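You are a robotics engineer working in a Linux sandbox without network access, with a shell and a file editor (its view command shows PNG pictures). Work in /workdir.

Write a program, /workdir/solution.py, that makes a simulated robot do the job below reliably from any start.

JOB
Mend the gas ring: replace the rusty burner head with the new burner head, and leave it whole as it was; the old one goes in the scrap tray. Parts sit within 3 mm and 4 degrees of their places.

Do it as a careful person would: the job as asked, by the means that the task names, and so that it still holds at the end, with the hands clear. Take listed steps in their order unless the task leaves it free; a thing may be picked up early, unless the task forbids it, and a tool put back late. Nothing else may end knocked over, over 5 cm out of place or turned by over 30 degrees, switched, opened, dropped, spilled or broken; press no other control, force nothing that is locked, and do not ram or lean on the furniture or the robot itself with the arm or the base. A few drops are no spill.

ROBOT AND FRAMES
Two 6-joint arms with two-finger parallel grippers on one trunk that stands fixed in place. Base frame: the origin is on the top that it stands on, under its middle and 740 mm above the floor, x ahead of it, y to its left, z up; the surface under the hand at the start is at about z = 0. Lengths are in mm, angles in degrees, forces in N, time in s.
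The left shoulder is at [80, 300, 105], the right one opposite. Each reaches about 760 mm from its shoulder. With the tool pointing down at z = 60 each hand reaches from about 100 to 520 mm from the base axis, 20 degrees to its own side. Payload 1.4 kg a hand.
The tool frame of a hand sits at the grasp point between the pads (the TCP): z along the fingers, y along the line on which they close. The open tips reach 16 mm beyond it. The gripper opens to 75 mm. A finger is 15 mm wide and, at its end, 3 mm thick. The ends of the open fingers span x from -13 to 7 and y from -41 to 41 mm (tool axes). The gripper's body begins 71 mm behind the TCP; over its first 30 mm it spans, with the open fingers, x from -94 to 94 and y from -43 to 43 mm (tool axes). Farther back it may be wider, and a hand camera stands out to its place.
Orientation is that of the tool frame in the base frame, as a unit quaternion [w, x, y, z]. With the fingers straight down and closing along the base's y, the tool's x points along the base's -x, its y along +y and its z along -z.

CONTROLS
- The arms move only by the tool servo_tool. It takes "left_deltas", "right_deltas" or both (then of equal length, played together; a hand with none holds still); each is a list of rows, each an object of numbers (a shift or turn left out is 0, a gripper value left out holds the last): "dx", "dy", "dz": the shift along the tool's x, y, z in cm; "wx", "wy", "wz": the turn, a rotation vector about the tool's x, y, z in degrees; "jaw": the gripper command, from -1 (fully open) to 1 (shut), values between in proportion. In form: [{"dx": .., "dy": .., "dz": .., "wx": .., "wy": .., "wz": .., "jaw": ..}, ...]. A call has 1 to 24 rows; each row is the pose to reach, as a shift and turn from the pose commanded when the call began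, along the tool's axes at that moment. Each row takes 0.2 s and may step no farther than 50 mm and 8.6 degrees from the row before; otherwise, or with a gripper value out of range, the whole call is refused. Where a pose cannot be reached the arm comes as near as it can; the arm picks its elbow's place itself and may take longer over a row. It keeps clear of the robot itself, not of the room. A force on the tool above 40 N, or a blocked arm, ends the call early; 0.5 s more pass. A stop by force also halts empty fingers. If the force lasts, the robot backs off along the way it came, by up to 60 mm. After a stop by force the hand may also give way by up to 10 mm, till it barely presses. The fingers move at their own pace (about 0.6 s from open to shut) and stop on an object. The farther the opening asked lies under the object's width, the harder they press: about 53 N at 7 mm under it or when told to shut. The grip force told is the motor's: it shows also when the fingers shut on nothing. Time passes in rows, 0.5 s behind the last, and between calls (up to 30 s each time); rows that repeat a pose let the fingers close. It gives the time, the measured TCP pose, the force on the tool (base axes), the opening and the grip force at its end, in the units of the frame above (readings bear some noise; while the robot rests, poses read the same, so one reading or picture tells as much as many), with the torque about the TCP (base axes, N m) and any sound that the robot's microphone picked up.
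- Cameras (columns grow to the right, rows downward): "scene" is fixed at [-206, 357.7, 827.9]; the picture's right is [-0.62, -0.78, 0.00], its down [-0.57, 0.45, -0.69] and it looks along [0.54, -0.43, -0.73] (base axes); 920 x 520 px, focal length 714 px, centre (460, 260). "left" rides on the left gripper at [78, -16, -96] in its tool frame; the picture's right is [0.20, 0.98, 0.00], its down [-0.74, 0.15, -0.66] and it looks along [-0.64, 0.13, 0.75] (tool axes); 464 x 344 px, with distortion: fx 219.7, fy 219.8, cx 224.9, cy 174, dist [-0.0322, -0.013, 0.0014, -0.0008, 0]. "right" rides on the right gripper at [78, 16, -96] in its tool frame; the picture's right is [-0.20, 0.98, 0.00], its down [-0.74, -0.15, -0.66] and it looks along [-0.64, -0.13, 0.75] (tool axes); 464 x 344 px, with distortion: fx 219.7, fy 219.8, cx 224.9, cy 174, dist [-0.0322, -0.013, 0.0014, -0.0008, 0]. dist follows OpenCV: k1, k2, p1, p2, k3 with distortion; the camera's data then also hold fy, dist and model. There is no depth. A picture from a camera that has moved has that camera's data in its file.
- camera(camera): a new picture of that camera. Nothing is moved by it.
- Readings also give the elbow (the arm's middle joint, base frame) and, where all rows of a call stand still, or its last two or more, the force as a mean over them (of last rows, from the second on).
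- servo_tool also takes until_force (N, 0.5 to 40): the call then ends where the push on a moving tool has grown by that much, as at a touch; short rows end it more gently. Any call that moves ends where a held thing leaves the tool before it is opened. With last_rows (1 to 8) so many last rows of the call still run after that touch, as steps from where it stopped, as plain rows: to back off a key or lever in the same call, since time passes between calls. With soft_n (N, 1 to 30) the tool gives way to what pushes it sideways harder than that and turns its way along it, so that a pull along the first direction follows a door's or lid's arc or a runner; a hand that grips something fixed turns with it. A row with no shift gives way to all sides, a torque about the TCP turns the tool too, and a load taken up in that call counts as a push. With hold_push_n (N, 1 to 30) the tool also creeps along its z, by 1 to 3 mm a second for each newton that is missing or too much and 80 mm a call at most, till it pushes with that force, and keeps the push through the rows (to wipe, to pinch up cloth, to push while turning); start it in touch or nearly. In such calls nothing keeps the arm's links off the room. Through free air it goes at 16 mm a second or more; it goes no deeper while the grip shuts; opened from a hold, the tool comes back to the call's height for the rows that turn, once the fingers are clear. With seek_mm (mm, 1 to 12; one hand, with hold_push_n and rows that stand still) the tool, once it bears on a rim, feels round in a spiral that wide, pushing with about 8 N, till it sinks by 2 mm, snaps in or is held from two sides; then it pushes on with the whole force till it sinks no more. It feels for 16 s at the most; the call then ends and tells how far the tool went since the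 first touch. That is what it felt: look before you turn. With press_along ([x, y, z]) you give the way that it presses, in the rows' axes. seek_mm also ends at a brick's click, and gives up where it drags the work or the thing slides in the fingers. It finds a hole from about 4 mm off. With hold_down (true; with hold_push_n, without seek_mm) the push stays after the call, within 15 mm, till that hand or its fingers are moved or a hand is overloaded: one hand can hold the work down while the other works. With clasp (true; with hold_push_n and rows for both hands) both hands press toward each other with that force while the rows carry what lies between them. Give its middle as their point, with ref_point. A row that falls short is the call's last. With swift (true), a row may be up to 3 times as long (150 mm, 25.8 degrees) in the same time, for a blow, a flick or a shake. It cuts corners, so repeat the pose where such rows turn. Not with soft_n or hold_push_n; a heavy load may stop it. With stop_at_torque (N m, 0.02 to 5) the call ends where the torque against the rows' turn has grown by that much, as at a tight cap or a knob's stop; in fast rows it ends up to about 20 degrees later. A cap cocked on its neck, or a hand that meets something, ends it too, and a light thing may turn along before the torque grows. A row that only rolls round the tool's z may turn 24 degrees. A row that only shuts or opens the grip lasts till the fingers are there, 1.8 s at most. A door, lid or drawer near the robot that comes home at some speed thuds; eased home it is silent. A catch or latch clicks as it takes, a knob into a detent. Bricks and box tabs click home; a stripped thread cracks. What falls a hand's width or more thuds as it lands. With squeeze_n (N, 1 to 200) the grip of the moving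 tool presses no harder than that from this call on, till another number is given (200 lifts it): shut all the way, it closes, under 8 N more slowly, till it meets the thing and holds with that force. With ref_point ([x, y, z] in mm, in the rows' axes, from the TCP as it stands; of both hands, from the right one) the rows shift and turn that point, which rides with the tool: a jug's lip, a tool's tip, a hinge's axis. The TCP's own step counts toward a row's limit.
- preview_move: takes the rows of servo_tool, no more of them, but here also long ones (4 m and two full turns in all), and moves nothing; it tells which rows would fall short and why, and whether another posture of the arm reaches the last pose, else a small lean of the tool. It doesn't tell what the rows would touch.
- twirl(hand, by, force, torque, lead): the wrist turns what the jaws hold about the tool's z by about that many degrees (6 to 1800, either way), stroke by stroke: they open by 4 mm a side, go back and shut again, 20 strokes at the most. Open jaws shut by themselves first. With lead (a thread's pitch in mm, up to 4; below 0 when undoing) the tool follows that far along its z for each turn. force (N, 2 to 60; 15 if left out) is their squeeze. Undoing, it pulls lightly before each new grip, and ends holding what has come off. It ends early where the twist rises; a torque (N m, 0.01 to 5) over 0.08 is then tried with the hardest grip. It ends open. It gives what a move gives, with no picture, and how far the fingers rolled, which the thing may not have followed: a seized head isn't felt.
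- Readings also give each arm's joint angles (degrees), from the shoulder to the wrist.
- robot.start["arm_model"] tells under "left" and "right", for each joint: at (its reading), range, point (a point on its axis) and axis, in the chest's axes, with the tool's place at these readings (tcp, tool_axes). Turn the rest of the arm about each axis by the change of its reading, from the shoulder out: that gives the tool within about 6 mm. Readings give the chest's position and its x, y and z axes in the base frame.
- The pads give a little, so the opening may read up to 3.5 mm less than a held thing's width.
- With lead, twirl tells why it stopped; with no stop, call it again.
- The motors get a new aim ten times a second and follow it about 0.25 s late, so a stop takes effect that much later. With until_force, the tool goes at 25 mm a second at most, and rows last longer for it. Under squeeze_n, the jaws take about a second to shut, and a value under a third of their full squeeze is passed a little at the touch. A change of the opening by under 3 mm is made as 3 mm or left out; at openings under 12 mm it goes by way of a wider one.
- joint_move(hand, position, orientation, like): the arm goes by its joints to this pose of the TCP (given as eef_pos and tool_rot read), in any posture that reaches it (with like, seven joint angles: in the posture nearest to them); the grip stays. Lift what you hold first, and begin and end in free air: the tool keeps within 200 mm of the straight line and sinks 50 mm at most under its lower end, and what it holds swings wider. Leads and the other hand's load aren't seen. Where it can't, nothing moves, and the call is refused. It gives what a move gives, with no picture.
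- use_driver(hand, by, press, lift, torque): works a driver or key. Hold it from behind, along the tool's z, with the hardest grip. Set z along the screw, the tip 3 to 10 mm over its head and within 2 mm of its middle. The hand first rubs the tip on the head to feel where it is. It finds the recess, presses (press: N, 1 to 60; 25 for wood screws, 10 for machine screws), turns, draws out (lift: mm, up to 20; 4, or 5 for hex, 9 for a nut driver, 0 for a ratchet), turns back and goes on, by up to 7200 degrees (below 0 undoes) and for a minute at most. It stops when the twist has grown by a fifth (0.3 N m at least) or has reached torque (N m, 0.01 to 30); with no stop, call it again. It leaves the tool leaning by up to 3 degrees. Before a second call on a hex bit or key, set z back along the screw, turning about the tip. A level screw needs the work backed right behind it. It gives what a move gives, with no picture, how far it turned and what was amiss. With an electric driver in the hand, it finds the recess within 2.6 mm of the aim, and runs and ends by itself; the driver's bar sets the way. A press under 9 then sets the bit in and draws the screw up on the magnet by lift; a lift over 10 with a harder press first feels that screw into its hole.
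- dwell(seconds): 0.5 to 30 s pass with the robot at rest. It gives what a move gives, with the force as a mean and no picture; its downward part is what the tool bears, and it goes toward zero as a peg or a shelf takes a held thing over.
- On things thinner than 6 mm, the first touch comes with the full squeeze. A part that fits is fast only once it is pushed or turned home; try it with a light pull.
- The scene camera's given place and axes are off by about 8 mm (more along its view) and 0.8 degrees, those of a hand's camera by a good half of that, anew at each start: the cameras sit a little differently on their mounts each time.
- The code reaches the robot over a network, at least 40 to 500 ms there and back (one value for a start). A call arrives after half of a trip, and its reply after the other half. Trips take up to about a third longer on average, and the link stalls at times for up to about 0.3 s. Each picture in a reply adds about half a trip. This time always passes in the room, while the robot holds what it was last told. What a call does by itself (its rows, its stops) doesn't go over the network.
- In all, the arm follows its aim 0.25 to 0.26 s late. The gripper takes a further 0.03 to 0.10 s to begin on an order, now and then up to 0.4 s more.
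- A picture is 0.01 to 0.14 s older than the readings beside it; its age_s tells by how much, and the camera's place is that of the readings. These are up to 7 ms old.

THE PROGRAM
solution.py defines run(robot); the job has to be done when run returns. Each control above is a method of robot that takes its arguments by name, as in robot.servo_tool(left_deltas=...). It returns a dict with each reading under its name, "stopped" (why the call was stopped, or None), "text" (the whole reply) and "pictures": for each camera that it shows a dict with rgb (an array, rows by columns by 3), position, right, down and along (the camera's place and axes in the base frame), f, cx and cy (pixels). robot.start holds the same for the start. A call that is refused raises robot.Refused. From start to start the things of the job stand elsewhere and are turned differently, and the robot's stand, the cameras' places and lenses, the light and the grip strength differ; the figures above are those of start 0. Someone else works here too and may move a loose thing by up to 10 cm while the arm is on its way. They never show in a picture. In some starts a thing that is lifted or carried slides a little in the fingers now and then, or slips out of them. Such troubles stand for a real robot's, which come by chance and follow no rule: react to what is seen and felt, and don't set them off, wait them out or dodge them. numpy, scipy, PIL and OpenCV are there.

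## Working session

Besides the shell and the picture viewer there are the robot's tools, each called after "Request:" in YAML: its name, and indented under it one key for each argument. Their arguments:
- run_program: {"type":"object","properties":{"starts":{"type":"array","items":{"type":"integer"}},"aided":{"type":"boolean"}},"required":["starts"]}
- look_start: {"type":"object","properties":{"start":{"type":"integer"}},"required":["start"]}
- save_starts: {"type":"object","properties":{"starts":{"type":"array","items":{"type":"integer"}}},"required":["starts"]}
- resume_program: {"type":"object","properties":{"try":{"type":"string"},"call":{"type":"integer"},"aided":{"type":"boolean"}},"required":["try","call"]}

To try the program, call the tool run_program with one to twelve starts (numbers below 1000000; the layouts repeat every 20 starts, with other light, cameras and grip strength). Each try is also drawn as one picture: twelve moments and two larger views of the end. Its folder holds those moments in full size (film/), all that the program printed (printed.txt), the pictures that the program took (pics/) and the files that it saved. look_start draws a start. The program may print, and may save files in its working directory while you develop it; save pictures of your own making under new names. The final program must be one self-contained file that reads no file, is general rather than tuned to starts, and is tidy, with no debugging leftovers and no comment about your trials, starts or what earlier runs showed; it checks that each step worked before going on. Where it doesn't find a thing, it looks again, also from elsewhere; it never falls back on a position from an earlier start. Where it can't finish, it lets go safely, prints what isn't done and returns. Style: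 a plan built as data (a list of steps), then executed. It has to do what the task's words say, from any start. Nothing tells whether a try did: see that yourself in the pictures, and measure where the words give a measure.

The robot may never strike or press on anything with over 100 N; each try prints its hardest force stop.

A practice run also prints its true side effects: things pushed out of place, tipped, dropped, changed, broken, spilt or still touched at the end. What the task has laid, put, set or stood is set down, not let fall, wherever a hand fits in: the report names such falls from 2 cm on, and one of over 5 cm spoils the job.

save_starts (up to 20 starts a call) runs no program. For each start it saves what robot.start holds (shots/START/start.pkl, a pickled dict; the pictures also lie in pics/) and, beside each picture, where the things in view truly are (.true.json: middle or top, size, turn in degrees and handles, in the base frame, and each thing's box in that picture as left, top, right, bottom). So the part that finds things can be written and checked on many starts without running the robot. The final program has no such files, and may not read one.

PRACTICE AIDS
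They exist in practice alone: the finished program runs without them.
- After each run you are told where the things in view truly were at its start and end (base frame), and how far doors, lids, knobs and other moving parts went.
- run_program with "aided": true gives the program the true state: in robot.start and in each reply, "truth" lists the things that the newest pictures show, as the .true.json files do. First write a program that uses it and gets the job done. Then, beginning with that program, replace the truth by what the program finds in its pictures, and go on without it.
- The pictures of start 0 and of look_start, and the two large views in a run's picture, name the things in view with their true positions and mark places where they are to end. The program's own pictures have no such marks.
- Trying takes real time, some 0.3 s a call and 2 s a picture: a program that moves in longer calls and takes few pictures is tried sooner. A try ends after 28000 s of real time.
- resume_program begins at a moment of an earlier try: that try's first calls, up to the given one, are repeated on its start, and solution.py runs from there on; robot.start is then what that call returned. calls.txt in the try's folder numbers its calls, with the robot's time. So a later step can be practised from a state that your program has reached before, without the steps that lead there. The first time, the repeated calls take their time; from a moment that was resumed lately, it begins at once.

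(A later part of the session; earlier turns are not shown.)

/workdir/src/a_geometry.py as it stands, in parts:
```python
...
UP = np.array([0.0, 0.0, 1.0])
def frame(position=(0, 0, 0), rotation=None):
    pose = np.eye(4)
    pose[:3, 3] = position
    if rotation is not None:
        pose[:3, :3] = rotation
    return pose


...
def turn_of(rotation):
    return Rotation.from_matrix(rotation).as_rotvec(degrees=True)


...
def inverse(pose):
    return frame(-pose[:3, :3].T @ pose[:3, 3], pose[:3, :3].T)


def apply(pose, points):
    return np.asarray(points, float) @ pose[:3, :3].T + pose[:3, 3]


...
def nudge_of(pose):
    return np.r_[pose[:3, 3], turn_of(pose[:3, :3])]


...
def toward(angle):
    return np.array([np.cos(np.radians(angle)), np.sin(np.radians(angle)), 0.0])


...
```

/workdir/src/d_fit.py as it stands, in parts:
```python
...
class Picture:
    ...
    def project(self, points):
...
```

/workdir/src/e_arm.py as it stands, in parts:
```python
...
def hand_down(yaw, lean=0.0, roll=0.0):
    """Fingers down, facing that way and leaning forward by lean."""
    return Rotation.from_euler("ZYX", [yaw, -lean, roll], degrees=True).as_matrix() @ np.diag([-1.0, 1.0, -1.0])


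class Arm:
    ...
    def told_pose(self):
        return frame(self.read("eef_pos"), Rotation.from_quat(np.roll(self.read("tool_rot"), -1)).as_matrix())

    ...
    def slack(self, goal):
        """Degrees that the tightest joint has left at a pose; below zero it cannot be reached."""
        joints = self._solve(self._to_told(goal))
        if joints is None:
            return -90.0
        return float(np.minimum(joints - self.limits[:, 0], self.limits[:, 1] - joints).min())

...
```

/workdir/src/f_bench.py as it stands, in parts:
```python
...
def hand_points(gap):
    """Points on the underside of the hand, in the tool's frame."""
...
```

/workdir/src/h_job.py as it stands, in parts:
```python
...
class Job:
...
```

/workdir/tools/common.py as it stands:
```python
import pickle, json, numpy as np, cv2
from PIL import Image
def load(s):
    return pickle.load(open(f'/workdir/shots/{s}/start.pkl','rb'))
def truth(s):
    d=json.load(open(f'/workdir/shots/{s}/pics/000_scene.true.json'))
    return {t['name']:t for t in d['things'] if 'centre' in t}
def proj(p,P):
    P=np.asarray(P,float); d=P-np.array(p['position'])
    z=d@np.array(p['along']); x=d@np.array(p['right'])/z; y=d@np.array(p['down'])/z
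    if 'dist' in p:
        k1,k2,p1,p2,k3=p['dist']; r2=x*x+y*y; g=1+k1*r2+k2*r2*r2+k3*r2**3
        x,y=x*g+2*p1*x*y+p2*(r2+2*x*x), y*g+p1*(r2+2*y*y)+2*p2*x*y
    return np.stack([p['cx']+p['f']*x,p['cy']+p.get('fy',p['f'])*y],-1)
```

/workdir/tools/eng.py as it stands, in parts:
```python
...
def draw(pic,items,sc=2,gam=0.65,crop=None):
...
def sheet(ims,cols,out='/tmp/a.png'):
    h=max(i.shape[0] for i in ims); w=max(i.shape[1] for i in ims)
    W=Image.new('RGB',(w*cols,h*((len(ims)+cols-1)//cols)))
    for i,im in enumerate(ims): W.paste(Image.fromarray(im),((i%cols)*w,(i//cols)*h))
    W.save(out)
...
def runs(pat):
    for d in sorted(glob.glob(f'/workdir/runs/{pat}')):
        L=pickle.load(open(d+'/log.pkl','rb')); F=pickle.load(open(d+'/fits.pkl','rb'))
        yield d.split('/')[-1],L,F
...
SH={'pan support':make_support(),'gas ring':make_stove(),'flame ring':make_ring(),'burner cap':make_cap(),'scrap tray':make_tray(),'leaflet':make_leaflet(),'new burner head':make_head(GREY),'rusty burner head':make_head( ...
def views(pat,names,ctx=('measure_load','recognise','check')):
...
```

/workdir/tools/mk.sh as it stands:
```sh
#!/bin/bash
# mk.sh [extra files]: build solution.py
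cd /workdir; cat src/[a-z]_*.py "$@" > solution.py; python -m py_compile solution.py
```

```bash
cd /workdir; cat > tools/lg.sh <<'E'
#!/bin/bash
# lg.sh run pattern before after [max]
grep -m ${5:-1} -B$3 -A$4 -E "$2" /workdir/runs/$1/log.txt | sed -E 's/ => None//; s/; the commanded pose is now the measured one//; s/ +/ /g; s/\.0([],])/\1/g; s/burner //g; s/\(the readings are from after the stop\)//' | cut -c1-${W:-215}
E
chmod +x tools/lg.sh; echo ---7; tools/lg.sh 009_start7 '!!' 3 7; echo ---9; tools/lg.sh 009_start9 '!!' 3 24; echo ---11; tools/lg.sh 009_start11 '!!' 8 34
```

```text
---7
[37 t66] recognise left gas ring => True Fit(0.76 n597) [295.6 129.7 0. ] yaw-122.3 tilt0.0 resid [-0. 0. -0. 0. 0. -0.] truth [306, 121, 39] yaw -123.0 tilt 0 z [0, 78]
[38 t68] settle [295.1 130.1 118.2] yaw144.2 tilt172.0 1.00 3 => 0.52 
[39 t69] jaws 0 => 36.50 at [295.3 129.9 118.6] F[0.4, 0.1, -0.4] gap 36.5
[40 t70] !! servo_tool stopped in row 3 (left hand): the held thing left the tool {}
[40 t70] FAILURE in pick the left arm was stopped: stopped in row 3 (left hand): the held thing left the tool
[41 t72] jaws 70 => 70.10 at [294.6 130.2 132.5] F[0.3, -0.7, -0.5] gap 70.1
[43 t73] go left [262.2 153.7 145. ] yaw144.1 tilt168.0 at [263.1 153.2 144.7] F[0.6, -0.3, 0] gap 70.1
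[45 t76] go left [295. 385.5 185. ] yaw-160.0 tilt164.0 at [294.1 386.1 184.8] F[-1.1, -0.7, -1.8] gap 70.1
[46 t76] find_anywhere cap None 0.30 => 0.30 [294.6 130.2 0. ] yaw-122.3 tilt0.0
[47 t76] find_anywhere cap None 0.30 => 0.30 [294.6 130.2 0. ] yaw-122.3 tilt0.0
[48 t76] find_anywhere cap left 0.30 => 0.30 [294.6 130.2 0. ] yaw-122.3 tilt0.0
---9
[156 t237] recognise left flame ring => True Fit(0.92 n159) [137. 455.2 0. ] yaw71.7 tilt0.0 resid [ 0.4 0.4 -0.5 1.5 -0.2 -0.1] truth [134, 458, 8] yaw 19.0 tilt 0 z [0, 15]
[160 t241] settle [169.1 451.1 25.2] yaw-96.0 tilt172.0 1.00 3 => 0.39 
[161 t242] jaws 0 => 15.10 at [169.7 451.8 25.4] F[-0.1, 1.2, 0] gap 15.1
[162 t244] !! servo_tool stopped in row 4 (left hand): the held thing left the tool {}
[162 t244] FAILURE in pick the left arm was stopped: stopped in row 4 (left hand): the held thing left the tool
[163 t245] jaws 70 => 70.00 at [168.4 452.4 42. ] F[-0.9, -0.6, -0.1] gap 70.0
[166 t249] go left [169.8 455. 145. ] yaw-125.3 tilt168.0 at [168.1 456.8 144.9] F[0.1, 0.3, -0.5] gap 70.0
[168 t252] go left [294.8 385.5 185. ] yaw-160.0 tilt164.0 at [297.8 382.8 186. ] F[-2.4, 0.1, -0.3] gap 70.0
[169 t252] find_anywhere flame ring None 0.30 => 0.30 [168.1 452.6 0. ] yaw71.7 tilt0.0
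[170 t252] find_anywhere flame ring None 0.30 => 0.30 [168.1 452.6 0. ] yaw71.7 tilt0.0
[171 t252] find_anywhere flame ring left 0.30 => 0.30 [168.1 452.6 0. ] yaw71.7 tilt0.0
[172 t252] find_anywhere flame ring right 0.30 => 0.30 [168.1 452.6 0. ] yaw71.7 tilt0.0
[173 t259] go left [295.5 190.1 185. ] yaw155.0 tilt164.0 at [292.7 191.2 182.3] F[-0.8, 0.7, -1.3] gap 70.0
[174 t263] go right [ 295.5 -190.1 185. ] yaw-155.0 tilt164.0 at [ 295.8 -191. 183.1] F[-0.7, -1.3, -2.4] gap 69.4
[175 t263] find_anywhere flame ring None 0.30 => 0.30 [168.1 452.6 0. ] yaw71.7 tilt0.0
[176 t263] find_anywhere flame ring left 0.30 => 0.30 [168.1 452.6 0. ] yaw71.7 tilt0.0
[177 t263] find_anywhere flame ring right 0.30 => 0.30 [168.1 452.6 0. ] yaw71.7 tilt0.0
[178 t268] go left [207.7 123.8 185. ] yaw130.0 tilt164.0 at [208.6 127. 184.4] F[0.2, 0, 0] gap 70.0
[179 t271] go right [ 207.7 -123.8 185. ] yaw-130.0 tilt164.0 at [ 205.3 -124. 184.2] F[1.2, -0.5, -0.1] gap 69.4
[180 t271] find_anywhere flame ring None 0.30 => 0.30 [168.1 452.6 0. ] yaw71.7 tilt0.0
[181 t271] find_anywhere flame ring left 0.30 => 0.30 [168.1 452.6 0. ] yaw71.7 tilt0.0
[182 t271] find_anywhere flame ring right 0.30 => 0.66 [127.9 473.8 0. ] yaw71.7 tilt0.0
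[182 t271] next_leg flame ring gas ring left,right => Leg(2.0 left lean 8 -> gas ring) 
[183 t279] go right [ 294.8 -385.5 185. ] yaw160.0 tilt164.0 at [ 298.4 -381.7 184.8] F[-0.3, -0.8, 0.1] gap 69.4
[184 t280] jaws 50 => 50.10 at [208.3 126.5 184.1] F[-0.1, 0.2, -0.3] gap 50.1
[186 t287] go left [132.1 441.6 65.2] yaw-171.4 tilt172.0 at [133.6 439. 67.2] F[-0.1, 1.3, 0.7] gap 50.1
[187 t287] recognise left flame ring => True Fit(0.93 n178) [141.8 453. 0. ] yaw71.7 tilt0.0 resid [ 0.3 -0.1 -0.5 1.5 0.5 -71.7] truth [138, 455, 8] yaw 22.0 tilt 0 z [0, 15]
[187 t287] next_leg flame ring gas ring left => Leg(1.4 left lean 8 -> gas ring) 
---11
[211 t282] next_leg pan support gas ring left,right => Leg(1.2 left lean 8 -> gas ring) 
[212 t288] jaws 50 => 42.80 at [284.7 96.6 139.8] F[-1, 0.3, -2.1] gap 42.8
[213 t292] go left [335.3 361.8 100.7] yaw-167.3 tilt172.0 at [335.3 360.3 99.1] F[-1.3, -0.3, -2] gap 42.8
[214 t292] recognise left pan support => True Fit(0.84 n287) [375.8 372.5 0. ] yaw148.7 tilt0.0 resid [ 0.1 -0. 0.2 -0.2 -0.3 0.1] truth [385, 367, 31] yaw 60.0 tilt 0 z [0, 62]
[214 t292] next_leg pan support gas ring left => Leg(1.2 left lean 8 -> gas ring) 
[215 t293] jaws 26 => 25.50 at [336.1 360.3 100.2] F[0.5, -0.3, -0.2] gap 25.5
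[219 t297] settle [335.3 362.6 86.7] yaw-166.3 tilt172.0 1.50 => 4.51 
[220 t297] recognise left pan support => True Fit(0.92 n266) [375.5 371. 0. ] yaw148.9 tilt0.0 resid [-0.1 -0.2 -0.6 0. -0.2 0. ] truth [385, 367, 31] yaw 60.0 tilt 0 z [0, 62]
[222 t300] !! servo_tool stopped in row 3 (left hand): the force on the tool passed its limit at 42 N  {}
[222 t300] FAILURE in settle the left arm was stopped: stopped in row 3 (left hand): the force on the tool passed its limit at 42 N 
[222 t300] next_leg pan support gas ring left,right => Leg(1.2 left lean 8 -> gas ring) 
[223 t302] jaws 50 => 49.60 at [337. 362.3 90.2] F[-0.9, -0.6, 0.5] gap 49.6
[224 t302] go left [335.1 361. 100.7] yaw-166.1 tilt172.0 at [331.9 360.7 94.7] F[-0.6, 1, -0.4] gap 49.6
[225 t302] recognise left pan support => True Fit(0.93 n286) [377.5 370.8 0. ] yaw148.6 tilt0.0 resid [ 0.2 0.1 0.5 -0.1 -0.2 0. ] truth [385, 367, 31] yaw 60.0 tilt 0 z [0, 62]
[225 t302] next_leg pan support gas ring left => Leg(1.2 left lean 8 -> gas ring) 
[226 t304] jaws 26 => 25.50 at [332.6 361. 93.9] F[0.3, 0.2, -0.4] gap 25.5
[227 t305] settle [337. 361. 86.7] yaw-166.4 tilt172.0 1.50 => 0.78 
[228 t305] recognise left pan support => True Fit(0.88 n273) [377.2 370.6 0. ] yaw148.6 tilt0.0 resid [ 0.1 0. 0. -0. -0.1 0. ] truth [385, 367, 31] yaw 60.0 tilt 0 z [0, 62]
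[232 t309] settle [336.6 360.8 60.7] yaw-166.4 tilt172.0 1.00 3 => 1.42 
[233 t310] jaws 0 => 4.80 at [336.7 360.8 59.3] F[0.2, 0.9, 0.1] gap 4.8
[235 t312] measure_load left Fit(0.87 n244) [372.2 370.4 11.8] yaw148.8 tilt1.6 held [-32.8 0.2 64.1] gap 4.8 truth [381, 366, 42] yaw 60.0 tilt 1 z [8, 76]
[235 t312] pick pan support gas ring => left 
[235 t312] onward left gas ring => Leg(1.1 left lean 8 -> gas ring) 
[237 t317] go left [245.4 87.6 155.7] yaw-167.2 tilt171.7 at [246.8 88.9 160.3] F[-0.8, 0.4, -3.9] gap 4.8
[238 t317] measure_load left Fit(0.87 n242) [288.1 99. 102.2] yaw147.9 tilt1.0 held [-32.8 0.2 64.1] gap 4.8 truth [294, 101, 131] yaw 59.0 tilt 2 z [98, 165]
[238 t317] recognise left gas ring => True Fit(0.66 n496) [283.9 93.8 0. ] yaw147.4 tilt0.0 resid [-0. 0.1 0.3 0.1 0.2 -0.1] truth [297, 107, 39] yaw -31.0 tilt 0 z [0, 78]
[242 t321] settle [243.3 84.8 136.7] yaw-167.7 tilt171.7 => 0.46 
[243 t321] measure_load left Fit(0.91 n243) [283.6 93.6 78. ] yaw147.7 tilt0.3 held [-32.8 0.2 64.1] gap 4.8 truth [291, 97, 108] yaw 59.0 tilt 1 z [76, 140]
[243 t321] recognise left gas ring => True Fit(0.65 n392) [284.1 94.1 0. ] yaw147.5 tilt0.0 resid [-0.1 0.1 0.2 0.1 0.2 -0.1] truth [297, 107, 39] yaw -31.0 tilt 0 z [0, 78]
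[245 t324] lower left [284.1 94.1 62. ] yaw147.5 tilt0.0 => 1.65 at [244.2 84.2 122.3] F[1.2, 0.1, 1.4] gap 4.8
[246 t325] jaws 26 => 25.80 at [244.9 83.8 122.2] F[-0.2, 0.3, 0.9] gap 25.8
[247 t326] put Leg(1.1 left lean 8 -> gas ring) 
[248 t328] jaws 70 => 70.00 at [246.4 82.9 159.5] F[0, 0, 0.2] gap 70.0
[249 t328] recognise left gas ring => True Fit(0.64 n550) [284.5 94.3 0. ] yaw147.5 tilt0.0 resid [ 0. -0. -0.1 0. -0. 0. ] truth [297, 107, 39] yaw -31.0 tilt 0 z [0, 78]
[249 t328] report pan support Fit(0.89 n295) [-1.4 0.9 0.7 0.1 0. 0.2] truth [292, 95, 93] yaw 59.0 tilt 0 z [62, 124]
[249 t328] check left pan support gas ring 
[249 t328] bring pan support gas ring 
[250 t332] go left [294.9 385.5 185. ] yaw-160.0 tilt164.0 at [293.6 386.3 183.3] F[0.8, 0.9, 0.8] gap 70.0
```

```bash
cd /workdir; echo ---9; sed -n '/^\[187/,/FAILURE/p' runs/009_start9/log.txt | sed -E 's/ => None//; s/ +/ /g; s/\.0([],])/\1/g' | cut -c1-170 | tail -16; echo ---11; grep -E "ring" runs/009_start11/log.txt | grep -E "flame" | sed -E 's/ => None//; s/ +/ /g; s/\.0([],])/\1/g' | cut -c1-200; grep -E "pan support" runs/009_start11/log.txt | head -8 | sed -E 's/ => None//; s/ +/ /g; s/\.0([],])/\1/g' | cut -c1-200
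```

```text
---9
[201 t301] go left [173.7 447. 39.7] yaw-98.2 tilt172.0 at [147.4 439.8 46.8] F[-0.4, -0.7, 0.3] gap 28.0
[202 t302] !! servo_tool None {'left hand out of reach, approached as far as the arm can': "row 1 (row 1: the arm would meet the robot's body; short by 3.0 mm and 5.0 deg
[203 t303] !! servo_tool None {'left hand out of reach, approached as far as the arm can': "row 1 (row 1: the arm would meet the robot's body; short by 3.0 mm and 5.0 deg
[204 t304] !! servo_tool None {'left hand out of reach, approached as far as the arm can': "row 1 (row 1: the arm would meet the robot's body; short by 3.0 mm and 5.0 deg
[205 t305] !! servo_tool None {'left hand out of reach, approached as far as the arm can': "row 1 (row 1: the arm would meet the robot's body; short by 3.0 mm and 5.0 deg
[205 t305] settle [173.7 447. 39.7] yaw-98.2 tilt172.0 1.50 => 48.36 
[206 t305] recognise left flame ring => True Fit(0.92 n161) [141.8 452. 0. ] yaw71.7 tilt0.0 resid [ 0.1 0. -0.1 0.9 -0.4 0. ] truth [138, 455, 8] yaw 22.0 tilt 0 z [0, 1
[207 t306] !! servo_tool None {'left hand out of reach, approached as far as the arm can': "row 1 (row 1: the arm would meet the robot's body; short by 2.0 mm and 4.0 deg
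[207 t306] go left [173.8 446.8 39.7] yaw-98.2 tilt172.0 at [147.3 439.7 46.9] F[-1.1, 0.6, 0.1] gap 28.0
[208 t307] !! servo_tool None {'left hand out of reach, approached as far as the arm can': "row 1 (row 1: the arm would meet the robot's body; short by 4.0 mm and 5.0 deg
[209 t308] !! servo_tool None {'left hand out of reach, approached as far as the arm can': "row 1 (row 1: the arm would meet the robot's body; short by 3.0 mm and 5.0 deg
[210 t309] !! servo_tool None {'left hand out of reach, approached as far as the arm can': "row 1 (row 1: the arm would meet the robot's body; short by 3.0 mm and 5.0 deg
[211 t310] !! servo_tool None {'left hand out of reach, approached as far as the arm can': "row 1 (row 1: the arm would meet the robot's body; short by 3.0 mm and 5.0 deg
[211 t310] settle [173.8 446.8 39.7] yaw-98.2 tilt172.0 1.50 => 48.34 
[212 t310] recognise left flame ring => True Fit(0.92 n161) [141.8 451.8 0. ] yaw71.7 tilt0.0 resid [ 0.1 0. -0.1 0.8 -0.4 0. ] truth [138, 455, 8] yaw 22.0 tilt 0 z [0, 
[212 t310] FAILURE in pick the fingers could not be lined up with the flame ring
---11
[54 t83] next_leg flame ring None left,right => Leg(3.4 left lean 8 -> [544. 299.]) 
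[57 t90] next_leg flame ring None left => Leg(3.4 left lean 8 -> [544. 299.]) 
[67 t100] pick flame ring None => left 
[80 t117] report flame ring Fit(0.89 n174) [-1.4 -0.6 1.9 -0.5 -0.2 0. ] truth [556, 294, 8] yaw 34.0 tilt 0 z [0, 15]
[80 t117] check left flame ring None 
[80 t117] bring flame ring table 
[152 t203] next_leg flame ring gas ring left,right => Leg(1.4 left lean 8 -> gas ring) 
[155 t210] recognise left flame ring => True Fit(0.94 n182) [555.7 300.9 0. ] yaw147.6 tilt0.0 resid [-0.4 -0.4 -1. -0.5 0.1 0.1] truth [556, 294, 8] yaw 34.0 tilt 0 z [0, 15]
[155 t210] next_leg flame ring gas ring left => Leg(1.8 left lean 8 -> gas ring) 
[161 t217] recognise left flame ring => True Fit(0.83 n171) [546. 298.8 0. ] yaw147.6 tilt0.0 resid [-0.4 -0.7 -1.3 -0.3 -0.4 -0.2] truth [556, 294, 8] yaw 34.0 tilt 0 z [0, 15]
[163 t218] recognise left flame ring => True Fit(0.88 n162) [546.5 297.1 0. ] yaw147.6 tilt0.0 resid [-0.2 -0.3 -0.5 -0.2 -0.1 -0. ] truth [556, 294, 8] yaw 34.0 tilt 0 z [0, 15]
[170 t224] pick flame ring gas ring => left 
[184 t241] report flame ring Fit(0.82 n144) [-0.7 0.1 0.9 0.1 0.3 -0. ] truth [292, 96, 94] yaw -46.0 tilt 0 z [86, 101]
[184 t241] check left flame ring gas ring 
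[184 t241] bring flame ring gas ring 
[9 t24] next_leg pan support None left,right => Leg(1.8 left lean 8 -> [376. 371.]) 
[12 t32] next_leg pan support None left => Leg(1.8 left lean 8 -> [376. 371.]) 
[20 t40] pick pan support None => left 
[31 t56] report pan support Fit(0.96 n299) [ 1.2 -0.9 -0.9 -0.2 -0.6 0.5] truth [385, 367, 31] yaw 60.0 tilt 0 z [0, 62]
[31 t56] check left pan support None 
[31 t56] bring pan support table 
[211 t282] next_leg pan support gas ring left,right => Leg(1.2 left lean 8 -> gas ring) 
[214 t292] recognise left pan support => True Fit(0.84 n287) [375.8 372.5 0. ] yaw148.7 tilt0.0 resid [ 0.1 -0. 0.2 -0.2 -0.3 0.1] truth [385, 367, 31] yaw 60.0 tilt 0 z [0, 62]
```

```bash
cd /workdir; grep -E '!!|FAILURE|lower|measure_load|report|find_any' runs/009_start14/log.txt | tail -n +12 | sed -E 's/ => None//; s/; the commanded.*//; s/ +/ /g; s/\.0([],])/\1/g; s/burner //; s/measure_load/ml/' | cut -c1-170 | awk 'NR<14 || (NR>30 && NR<46)'
```

```text
[45 t72] ml left Fit(0.68 n44) [293.2 92.3 94.2] yaw112.5 tilt2.0 held [ 4.9 0.2 30.3] gap 36.4 truth [301, 91, 105] yaw -68.0 tilt 1 z [93, 116]
[49 t82] ml left Fit(0.79 n73) [172.2 452.9 49. ] yaw-112.7 tilt0.1 held [ 4.9 0.2 30.3] gap 36.4 truth [185, 450, 59] yaw 66.0 tilt 2 z [47, 71]
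[52 t86] lower left [172. 455. 0.] yaw-112.5 tilt0.0 => 1.58 at [171. 455.6 32.3] F[-0.4, 0.6, 7.8] gap 36.4
[56 t89] report cap Fit(0.85 n85) [ 0.6 -0.4 -0.1 0.4 -0.9 0. ] truth [186, 452, 11] yaw 67.0 tilt 0 z [0, 22]
[74 t116] ml right Fit(0.81 n140) [310.1 90.9 101.8] yaw113.1 tilt0.9 held [ 3.6 -32.1 25.9] gap 14.2 truth [302, 89, 108] yaw -66.0 tilt 1 z [100, 117]
[77 t123] !! servo_tool stopped in row 3 (right hand): the held thing left the tool
[77 t123] FAILURE in go the right arm was stopped: stopped in row 3 (right hand): the held thing left the tool
[84 t128] find_anywhere flame ring None 0.30 => 0.94 [ 290.4 -384.9 0. ] yaw113.2 tilt0.0
[97 t143] ml right Fit(0.90 n150) [ 291.2 -375.3 15.1] yaw113.0 tilt1.5 held [ 1.7 32.2 24. ] gap 15.1 truth [284, -376, 22] yaw -156.0 tilt 1 z [14, 30]
[99 t147] !! servo_tool stopped in row 8 (right hand): the held thing left the tool
[99 t147] FAILURE in go the right arm was stopped: stopped in row 8 (right hand): the held thing left the tool
[105 t152] find_anywhere flame ring None 0.30 => 0.76 [ 294.3 -431.1 0. ] yaw113.2 tilt0.0
[119 t170] ml right Fit(0.90 n138) [ 301.8 -422.3 14.8] yaw113.1 tilt0.4 held [ 2.8 -32.4 25. ] gap 15.1 truth [291, -422, 23] yaw -136.0 tilt 0 z [15, 30]
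[207 t263] report new head Fit(0.59 n211) [ 0.2 1.1 1.2 0. -0.1 0. ] truth [303, 90, 79] yaw -89.0 tilt 0 z [62, 95]
[221 t283] ml right Fit(0.90 n140) [ 294. -443.2 13.6] yaw113.0 tilt1.8 held [ 4.5 -32.2 24.5] gap 15.1 truth [277, -441, 21] yaw -80.0 tilt 1 z [12, 29]
[224 t290] ml right Fit(0.86 n141) [316.2 95. 118.5] yaw-137.7 tilt3.2 held [ 4.7 -32.8 24.7] gap 14.5 truth [306, 85, 127] yaw 32.0 tilt 4 z [116, 138]
[229 t294] ml right Fit(0.89 n141) [311.2 98.2 101.5] yaw-136.8 tilt0.2 held [ 4.7 -32.8 24.7] gap 14.5 truth [301, 91, 108] yaw 34.0 tilt 1 z [99, 116]
[234 t298] ml right Fit(0.89 n142) [314.3 98.3 101.4] yaw-137.2 tilt0.1 held [ 4.7 -32.8 24.7] gap 14.5 truth [304, 90, 108] yaw 34.0 tilt 1 z [100, 116]
[236 t300] lower right [313.7 98.1 86. ] yaw-137.2 tilt0.0 => 1.44 at [283.7 101.7 114.1] F[-0.1, 1.1, 2] gap 14.5
[240 t304] report flame ring Fit(0.89 n147) [ 0.1 -0.5 0.7 -0.4 -0.2 0. ] truth [304, 90, 94] yaw 34.0 tilt 0 z [86, 101]
[258 t328] ml left Fit(0.69 n73) [173.8 454.3 15.3] yaw112.2 tilt2.4 held [ 6.7 0.8 27.1] gap 36.4 truth [185, 451, 25] yaw 67.0 tilt 0 z [14, 37]
[261 t335] ml left Fit(0.59 n60) [314.5 100. 122.9] yaw115.9 tilt0.5 held [ 6.7 0.8 27.1] gap 36.4 truth [321, 98, 134] yaw 71.0 tilt 2 z [122, 146]
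[267 t340] ml left Fit(0.45 n57) [293.6 90.9 103.6] yaw111.8 tilt3.4 held [10.2 -0.4 24.6] gap 36.3 truth [303, 89, 112] yaw 69.0 tilt 7 z [98, 127]
[272 t343] ml left Fit(0.81 n51) [293.8 92.9 103.1] yaw111.7 tilt5.9 held [12.6 -0.9 22.1] gap 36.3 truth [307, 90, 111] yaw 70.0 tilt 11 z [95, 126]
[274 t344] ml left Fit(0.60 n60) [296.5 93.2 103.2] yaw112.6 tilt0.3 held [12.6 -0.9 22.1] gap 36.3 truth [311, 90, 110] yaw 71.0 tilt 16 z [93, 127]
[276 t347] lower left [295.4 93.8 88. ] yaw111.9 tilt0.0 => 12.55 at [305.5 94.1 124. ] F[-0.8, 0.4, 9.4] gap 36.3
[277 t348] FAILURE in put the cap did not go down to its place
[281 t350] ml left Fit(0.56 n65) [295.6 93.9 122.9] yaw112.0 tilt0.1 held [12.6 -0.9 22.1] gap 36.3 truth [311, 91, 129] yaw 71.0 tilt 16 z [112, 147]
```

```bash
cd /workdir; export OMP_NUM_THREADS=1 OPENBLAS_NUM_THREADS=1; tools/lg.sh 009_start11 'lower left .* 88\. ' 1 7 | cut -c1-170; cat > /tmp/t8.py <<'E'
import sys; sys.path.insert(0,'/workdir/tools')
from eng import *
ims=[]
for v in views('009_start14',('burner cap',),('measure_load',))[:8]:
    c=np.round(v['pic'].project(v['pose'][:3,3])).astype(int); ims.append(draw(v['pic'],[(SH['burner cap'],v['pose'],v['others'])],sc=4,crop=(c[0]-45,c[1]-25,c[0]+45,c[1]+55)))
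sheet(ims,4)
E
python /tmp/t8.py
```

```text
[205 t266] recognise left gas ring => True Fit(0.79 n540) [285.2 96.2 0. ] yaw147.9 tilt0.0 resid [-0. 0.1 0.1 0.1 0.1 -0. ] truth [297, 107, 39] yaw -31.0 tilt 0 z [0, 7
[207 t269] lower left [285.2 96.2 88. ] yaw147.9 tilt0.0 => 0.41 at [285.7 96.1 115.5] F[1.2, -1, 2] gap 36.4
[208 t275] jaws 50 => 42.80 at [284.1 96.2 115.5] F[-0.4, 1.1, -0.5] gap 42.8
[209 t276] put Leg(0.9 left lean 8 -> gas ring) 
[210 t282] jaws 70 => 42.80 at [284.7 96.6 139.7] F[0.2, -0.5, -1.1] gap 42.8
[211 t282] recognise left gas ring => True Fit(0.60 n584) [285.9 96.9 0. ] yaw147.8 tilt0.0 resid [ 0.1 0.1 0. 0.2 -0. -0. ] truth [297, 107, 39] yaw -31.0 tilt 0 z [0, 7
[211 t282] report cap Fit(0.58 n56) [-0.7 -0.7 0.4 0.6 -0.3 0. ] truth [292, 97, 99] yaw 17.0 tilt 0 z [88, 110]
[211 t282] check left cap gas ring 
[211 t282] bring cap gas ring 
```

View /tmp/a.png

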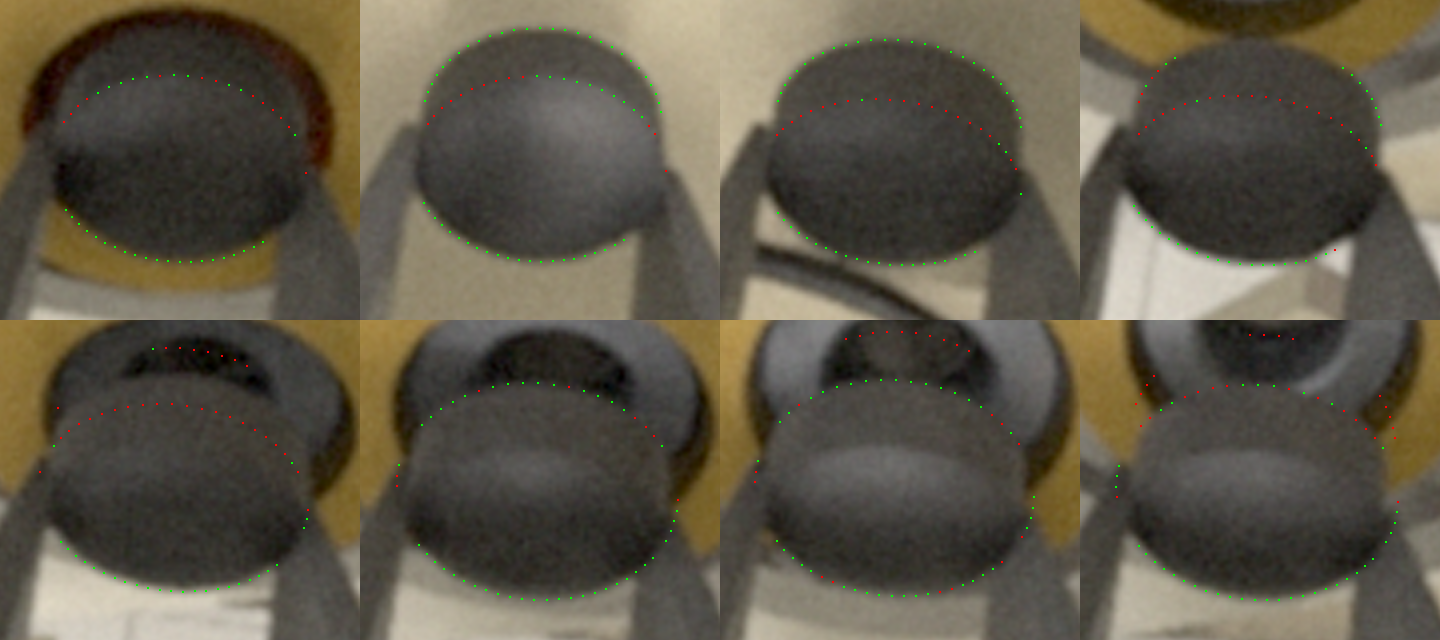

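```bash
cd /workdir; export OMP_NUM_THREADS=1 OPENBLAS_NUM_THREADS=1; cat > /tmp/t9.py <<'E'
import sys; sys.path.insert(0,'/workdir/tools')
from eng import *
np.set_printoptions(precision=1,suppress=True,linewidth=200)
for name,L,F in runs(sys.argv[1]):
    f=[x for x in F if x[1]=='fingers']; M={'left':inverse(f[0][2]),'right':inverse(f[1][2])}; last=None
    for x in F:
        if x[-1]!='measure_load': 
            if x[-1]=='check': last=None
            continue
        h=list(L[x[0]][1]['pictures'])[0]; held=M[h]@x[2]; pr=M[h]@x[6]
        d=np.r_[held[:3,3]-pr[:3,3],turn_of(held[:3,:3]@pr[:3,:3].T)]
        if x[1]!='burner cap' and (np.abs(d).max()>(2 if last==(x[1],h) else 4) or x[3]<0.5): print(name,x[0],x[1],h,'first' if last!=(x[1],h) else 'later','%.2f'%x[3],d)
        last=(x[1],h)
E
python /tmp/t9.py '00[89]_*'; cat > exp/e9.py <<'E'


def run(robot):
    job = Job(robot); arm = job.arms[0]; here = arm.told_pose()
    for z in (25, 60, 140):
        for lean in (-20, 8, 24):
            out = []
            for askew in (0, 40, 80):
                lo, hi = 100, 300
                while hi - lo > 7:
                    r = (lo + hi) / 2
                    goal = frame(arm.base + r * toward(20) + z * UP, hand_down(20 + askew, lean))
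                    s = nudge_of(inverse(here) @ goal) / [10, 10, 10, 1, 1, 1]
                    rep = robot.preview_move(left_deltas=[dict(zip(("dx", "dy", "dz", "wx", "wy", "wz"), map(float, s)))])
                    bad = "body" in rep["text"]
                    lo, hi = (r, hi) if bad else (lo, r)
                goal = frame(arm.base + hi * toward(20) + z * UP, hand_down(20 + askew, lean))
                P = apply(goal, hand_points(50))
                out.append("r%.0f foot%.0f sl%.0f" % (hi, np.linalg.norm(P[:, :2] - arm.base[:2], axis=1).min(), arm.slack(goal)))
            print(z, lean, " | ".join(out))
    print(rep["text"][:300])
E
tools/mk.sh exp/e9.py
```

```text
008_start0 168 new burner head left later 0.48 [-0.2 -0.2  0.1  0.4 -0.2 -0. ]
008_start0 173 new burner head left later 0.46 [-0.1  0.3  0.2 -0.5  0.   0. ]
008_start0 178 new burner head left later 0.47 [-0.2  0.   0.2  0.1 -0.2 -0. ]
008_start2 68 flame ring right first 0.76 [-2.6  0.7 -3.2 -7.9  0.2  3.5]
008_start2 125 new burner head right first 0.42 [-1.4 -0.3  1.5  0.3 -0.8 -0.1]
008_start2 128 new burner head right later 0.34 [-1.1 -0.1  1.3  0.2 -0.6 -0.1]
008_start2 132 new burner head right later 0.32 [-1.  -0.2  1.2  0.3 -0.6 -0.1]
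008_start2 136 new burner head right later 0.34 [-1.  -0.2  1.1  0.3 -0.6 -0.1]
008_start2 141 new burner head right later 0.33 [-0.9 -0.2  1.   0.3 -0.5 -0.1]
008_start2 242 pan support left later 0.91 [ 2.8  0.1  1.9  0.   2.6 -0.1]
008_start3 129 new burner head right later 0.38 [-0.4 -0.   0.6  0.1 -0.2 -0. ]
008_start3 134 new burner head right later 0.38 [-0.4  0.1  0.6  0.1 -0.3 -0. ]
008_start3 136 new burner head right later 0.39 [-0.9 -0.   1.2  0.1 -0.5 -0. ]
008_start5 133 new burner head right first 0.42 [-0.8 -0.6  1.   0.5 -0.3 -0.1]
008_start5 136 new burner head right later 0.35 [-0.8 -0.2  1.1  0.  -0.4 -0. ]
008_start5 141 new burner head right later 0.32 [-0.4  0.1  0.7 -0.4  0.   0.1]
008_start5 146 new burner head right later 0.32 [-1.  -0.1  1.3 -0.2 -0.4  0.1]
009_start10 116 rusty burner head right later 0.41 [ 1.   0.2 -1.2 -0.5  3.4  0.2]
009_start14 24 pan support left later 0.92 [ 5.1  0.2  3.4 -0.2  4.8 -0.2]
009_start14 224 flame ring right later 0.86 [ 0.2 -0.6  0.2  2.6  0.6 -0.8]
009_start15 22 pan support left later 0.90 [2.5 0.8 2.  1.1 2.3 1.3]
009_start9 22 pan support left later 0.93 [ 5.   0.1  3.2 -0.1  4.6  0.1]
```

Request:
run_program:
  starts: [1]

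```text
start 1: the program ran to its end; ended at 18 s after 135 calls; force stops 0; side effects: none; picture: runs/010_start1/film.png
truly, at the start (base frame, mm): gas ring middle [336.0, 72.0, 39.0], turned -60.0 degrees; new burner head middle [267.0, -199.0, 17.0], turned 33.0 degrees; flame ring middle [326.0, 66.0, 94.0], turned -60.0 degrees; burner cap middle [326.0, 66.0, 99.0], turned -60.0 degrees; pan support middle [326.0, 66.0, 93.0], turned -60.0 degrees; rusty burner head middle [326.0, 66.0, 79.0], turned -60.0 degrees; scrap tray top [450.0, -299.0, 4.0], turned -117.0 degrees; scrap tray middle [450.0, -299.0, 16.0], turned -117.0 degrees; leaflet middle [632.0, 132.0, 133.0], turned -88.0 degrees; gas ring knob middle [254.0, -45.0, 34.0], turned to 0.0 degrees (shut 0.0, open 90.0)
truly, at the end (base frame, mm): gas ring middle [336.0, 72.0, 39.0], turned -60.0 degrees; new burner head middle [267.0, -199.0, 17.0], turned 33.0 degrees; flame ring middle [326.0, 66.0, 94.0], turned -60.0 degrees; burner cap middle [326.0, 66.0, 99.0], turned -60.0 degrees; pan support middle [326.0, 66.0, 93.0], turned -60.0 degrees; rusty burner head middle [326.0, 66.0, 79.0], turned -60.0 degrees; scrap tray top [450.0, -299.0, 4.0], turned -117.0 degrees; scrap tray middle [450.0, -299.0, 16.0], turned -117.0 degrees; leaflet middle [632.0, 132.0, 133.0], turned -88.0 degrees; gas ring knob middle [254.0, -45.0, 34.0], turned to 0.0 degrees (shut 0.0, open 90.0)
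truly, parts that move: gas ring knob turns from 0 (shut) to 90 (open) degrees: 0 at the start, 0 to 0 on the way, 0 at the end
25 -20 r125 foot62 sl24 | r106 foot43 sl25 | r119 foot65 sl27
25 8 r181 foot75 sl36 | r106 foot39 sl24 | r138 foot74 sl28
25 24 r206 foot86 sl28 | r119 foot46 sl20 | r138 foot74 sl26
60 -20 r106 foot43 sl14 | r106 foot43 sl15 | r125 foot71 sl18
60 8 r162 foot56 sl31 | r106 foot39 sl21 | r131 foot67 sl20
60 24 r200 foot80 sl34 | r119 foot46 sl24 | r138 foot74 sl18
140 -20 r106 foot43 sl-5 | r106 foot43 sl-4 | r106 foot54 sl-4
140 8 r106 foot0 sl6 | r106 foot39 sl4 | r106 foot43 sl-1
140 24 r106 foot14 sl12 | r106 foot39 sl6 | r106 foot43 sl-5
left hand would fall short: row 1 (row 1: joint 4 at its end (1 is at the shoulder); short by 25.0 mm and 11.0 degrees; no clear posture reaches the last pose from here; it does with the tool turned by [2.0, -13.0, -6.0] degrees about the base axes)
```

```bash
cd /workdir && ls -la . src tools exp && wc -l src/*.py
```

```text
.:
total 108
drwxr-xr-x 11 agent agent  4096 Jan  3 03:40 .
drwxr-xr-x 22 root  root   4096 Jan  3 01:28 ..
drwxr-xr-x  2 agent agent  4096 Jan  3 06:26 __pycache__
drwxr-xr-x  2 agent agent  4096 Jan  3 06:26 exp
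drwxr-xr-x  4 agent agent  4096 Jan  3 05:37 old
drwxr-xr-x  2 agent agent  4096 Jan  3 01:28 pics
drwxr-xr-x 28 agent agent  4096 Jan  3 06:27 runs
drwxr-xr-x 22 agent agent  4096 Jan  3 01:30 shots
-rw-r--r--  1 agent agent 60086 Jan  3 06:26 solution.py
drwxr-xr-x  2 agent agent  4096 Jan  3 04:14 src
drwxr-xr-x  3 agent agent  4096 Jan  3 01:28 start0
drwxr-xr-x  2 agent agent  4096 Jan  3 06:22 tools

exp:
total 44
drwxr-xr-x  2 agent agent 4096 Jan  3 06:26 .
drwxr-xr-x 11 agent agent 4096 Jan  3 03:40 ..
-rw-r--r--  1 agent agent 2170 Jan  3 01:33 base.py
-rw-r--r--  1 agent agent 3944 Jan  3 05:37 dbg.py
-rw-r--r--  1 agent agent 2802 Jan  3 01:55 e1.py
-rw-r--r--  1 agent agent 2851 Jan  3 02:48 e2.py
-rw-r--r--  1 agent agent 4208 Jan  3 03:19 e3.py
-rw-r--r--  1 agent agent 1063 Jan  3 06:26 e9.py
-rw-r--r--  1 agent agent 1642 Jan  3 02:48 s1.py
-rw-r--r--  1 agent agent 1602 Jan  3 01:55 x.py

src:
total 76
drwxr-xr-x  2 agent agent  4096 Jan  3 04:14 .
drwxr-xr-x 11 agent agent  4096 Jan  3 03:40 ..
-rw-r--r--  1 agent agent  2129 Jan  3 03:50 a_geometry.py
-rw-r--r--  1 agent agent  6077 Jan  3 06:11 b_shapes.py
-rw-r--r--  1 agent agent  3279 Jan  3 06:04 c_parts.py
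-rw-r--r--  1 agent agent  9821 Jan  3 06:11 d_fit.py
-rw-r--r--  1 agent agent  8156 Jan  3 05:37 e_arm.py
-rw-r--r--  1 agent agent  7227 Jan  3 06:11 f_bench.py
-rw-r--r--  1 agent agent  5995 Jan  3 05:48 g_plan.py
-rw-r--r--  1 agent agent 16339 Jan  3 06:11 h_job.py

tools:
total 88
drwxr-xr-x  2 agent agent 4096 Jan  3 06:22 .
drwxr-xr-x 11 agent agent 4096 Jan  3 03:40 ..
-rw-r--r--  1 agent agent  653 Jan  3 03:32 cal2.py
-rw-r--r--  1 agent agent 2507 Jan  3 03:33 cal2a.py
-rw-r--r--  1 agent agent  836 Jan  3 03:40 cal3.py
-rw-r--r--  1 agent agent 2390 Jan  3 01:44 cal_fingers.py
-rw-r--r--  1 agent agent  971 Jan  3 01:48 cal_head.py
-rw-r--r--  1 agent agent 1361 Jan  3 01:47 cal_stove.py
-rw-r--r--  1 agent agent  674 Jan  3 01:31 common.py
-rw-r--r--  1 agent agent 1588 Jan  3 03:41 det.py
-rw-r--r--  1 agent agent  786 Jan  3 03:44 det2.py
-rw-r--r--  1 agent agent  683 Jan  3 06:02 det3.py
-rw-r--r--  1 agent agent  342 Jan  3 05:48 ed.py
-rw-r--r--  1 agent agent 4801 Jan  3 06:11 eng.py
-rw-r--r--  1 agent agent 1390 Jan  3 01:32 kin.py
-rwxr-xr-x  1 agent agent  292 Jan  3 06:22 lg.sh
-rwxr-xr-x  1 agent agent  138 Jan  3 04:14 mk.sh
-rw-r--r--  1 agent agent  515 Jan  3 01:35 mont.py
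-rw-r--r--  1 agent agent 2379 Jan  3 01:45 pm.py
-rw-r--r--  1 agent agent 3314 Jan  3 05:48 simplan.py
-rw-r--r--  1 agent agent  643 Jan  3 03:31 top.py
   88 src/a_geometry.py
  106 src/b_shapes.py
   76 src/c_parts.py
  186 src/d_fit.py
  182 src/e_arm.py
  130 src/f_bench.py
  121 src/g_plan.py
  338 src/h_job.py
 1227 total
```

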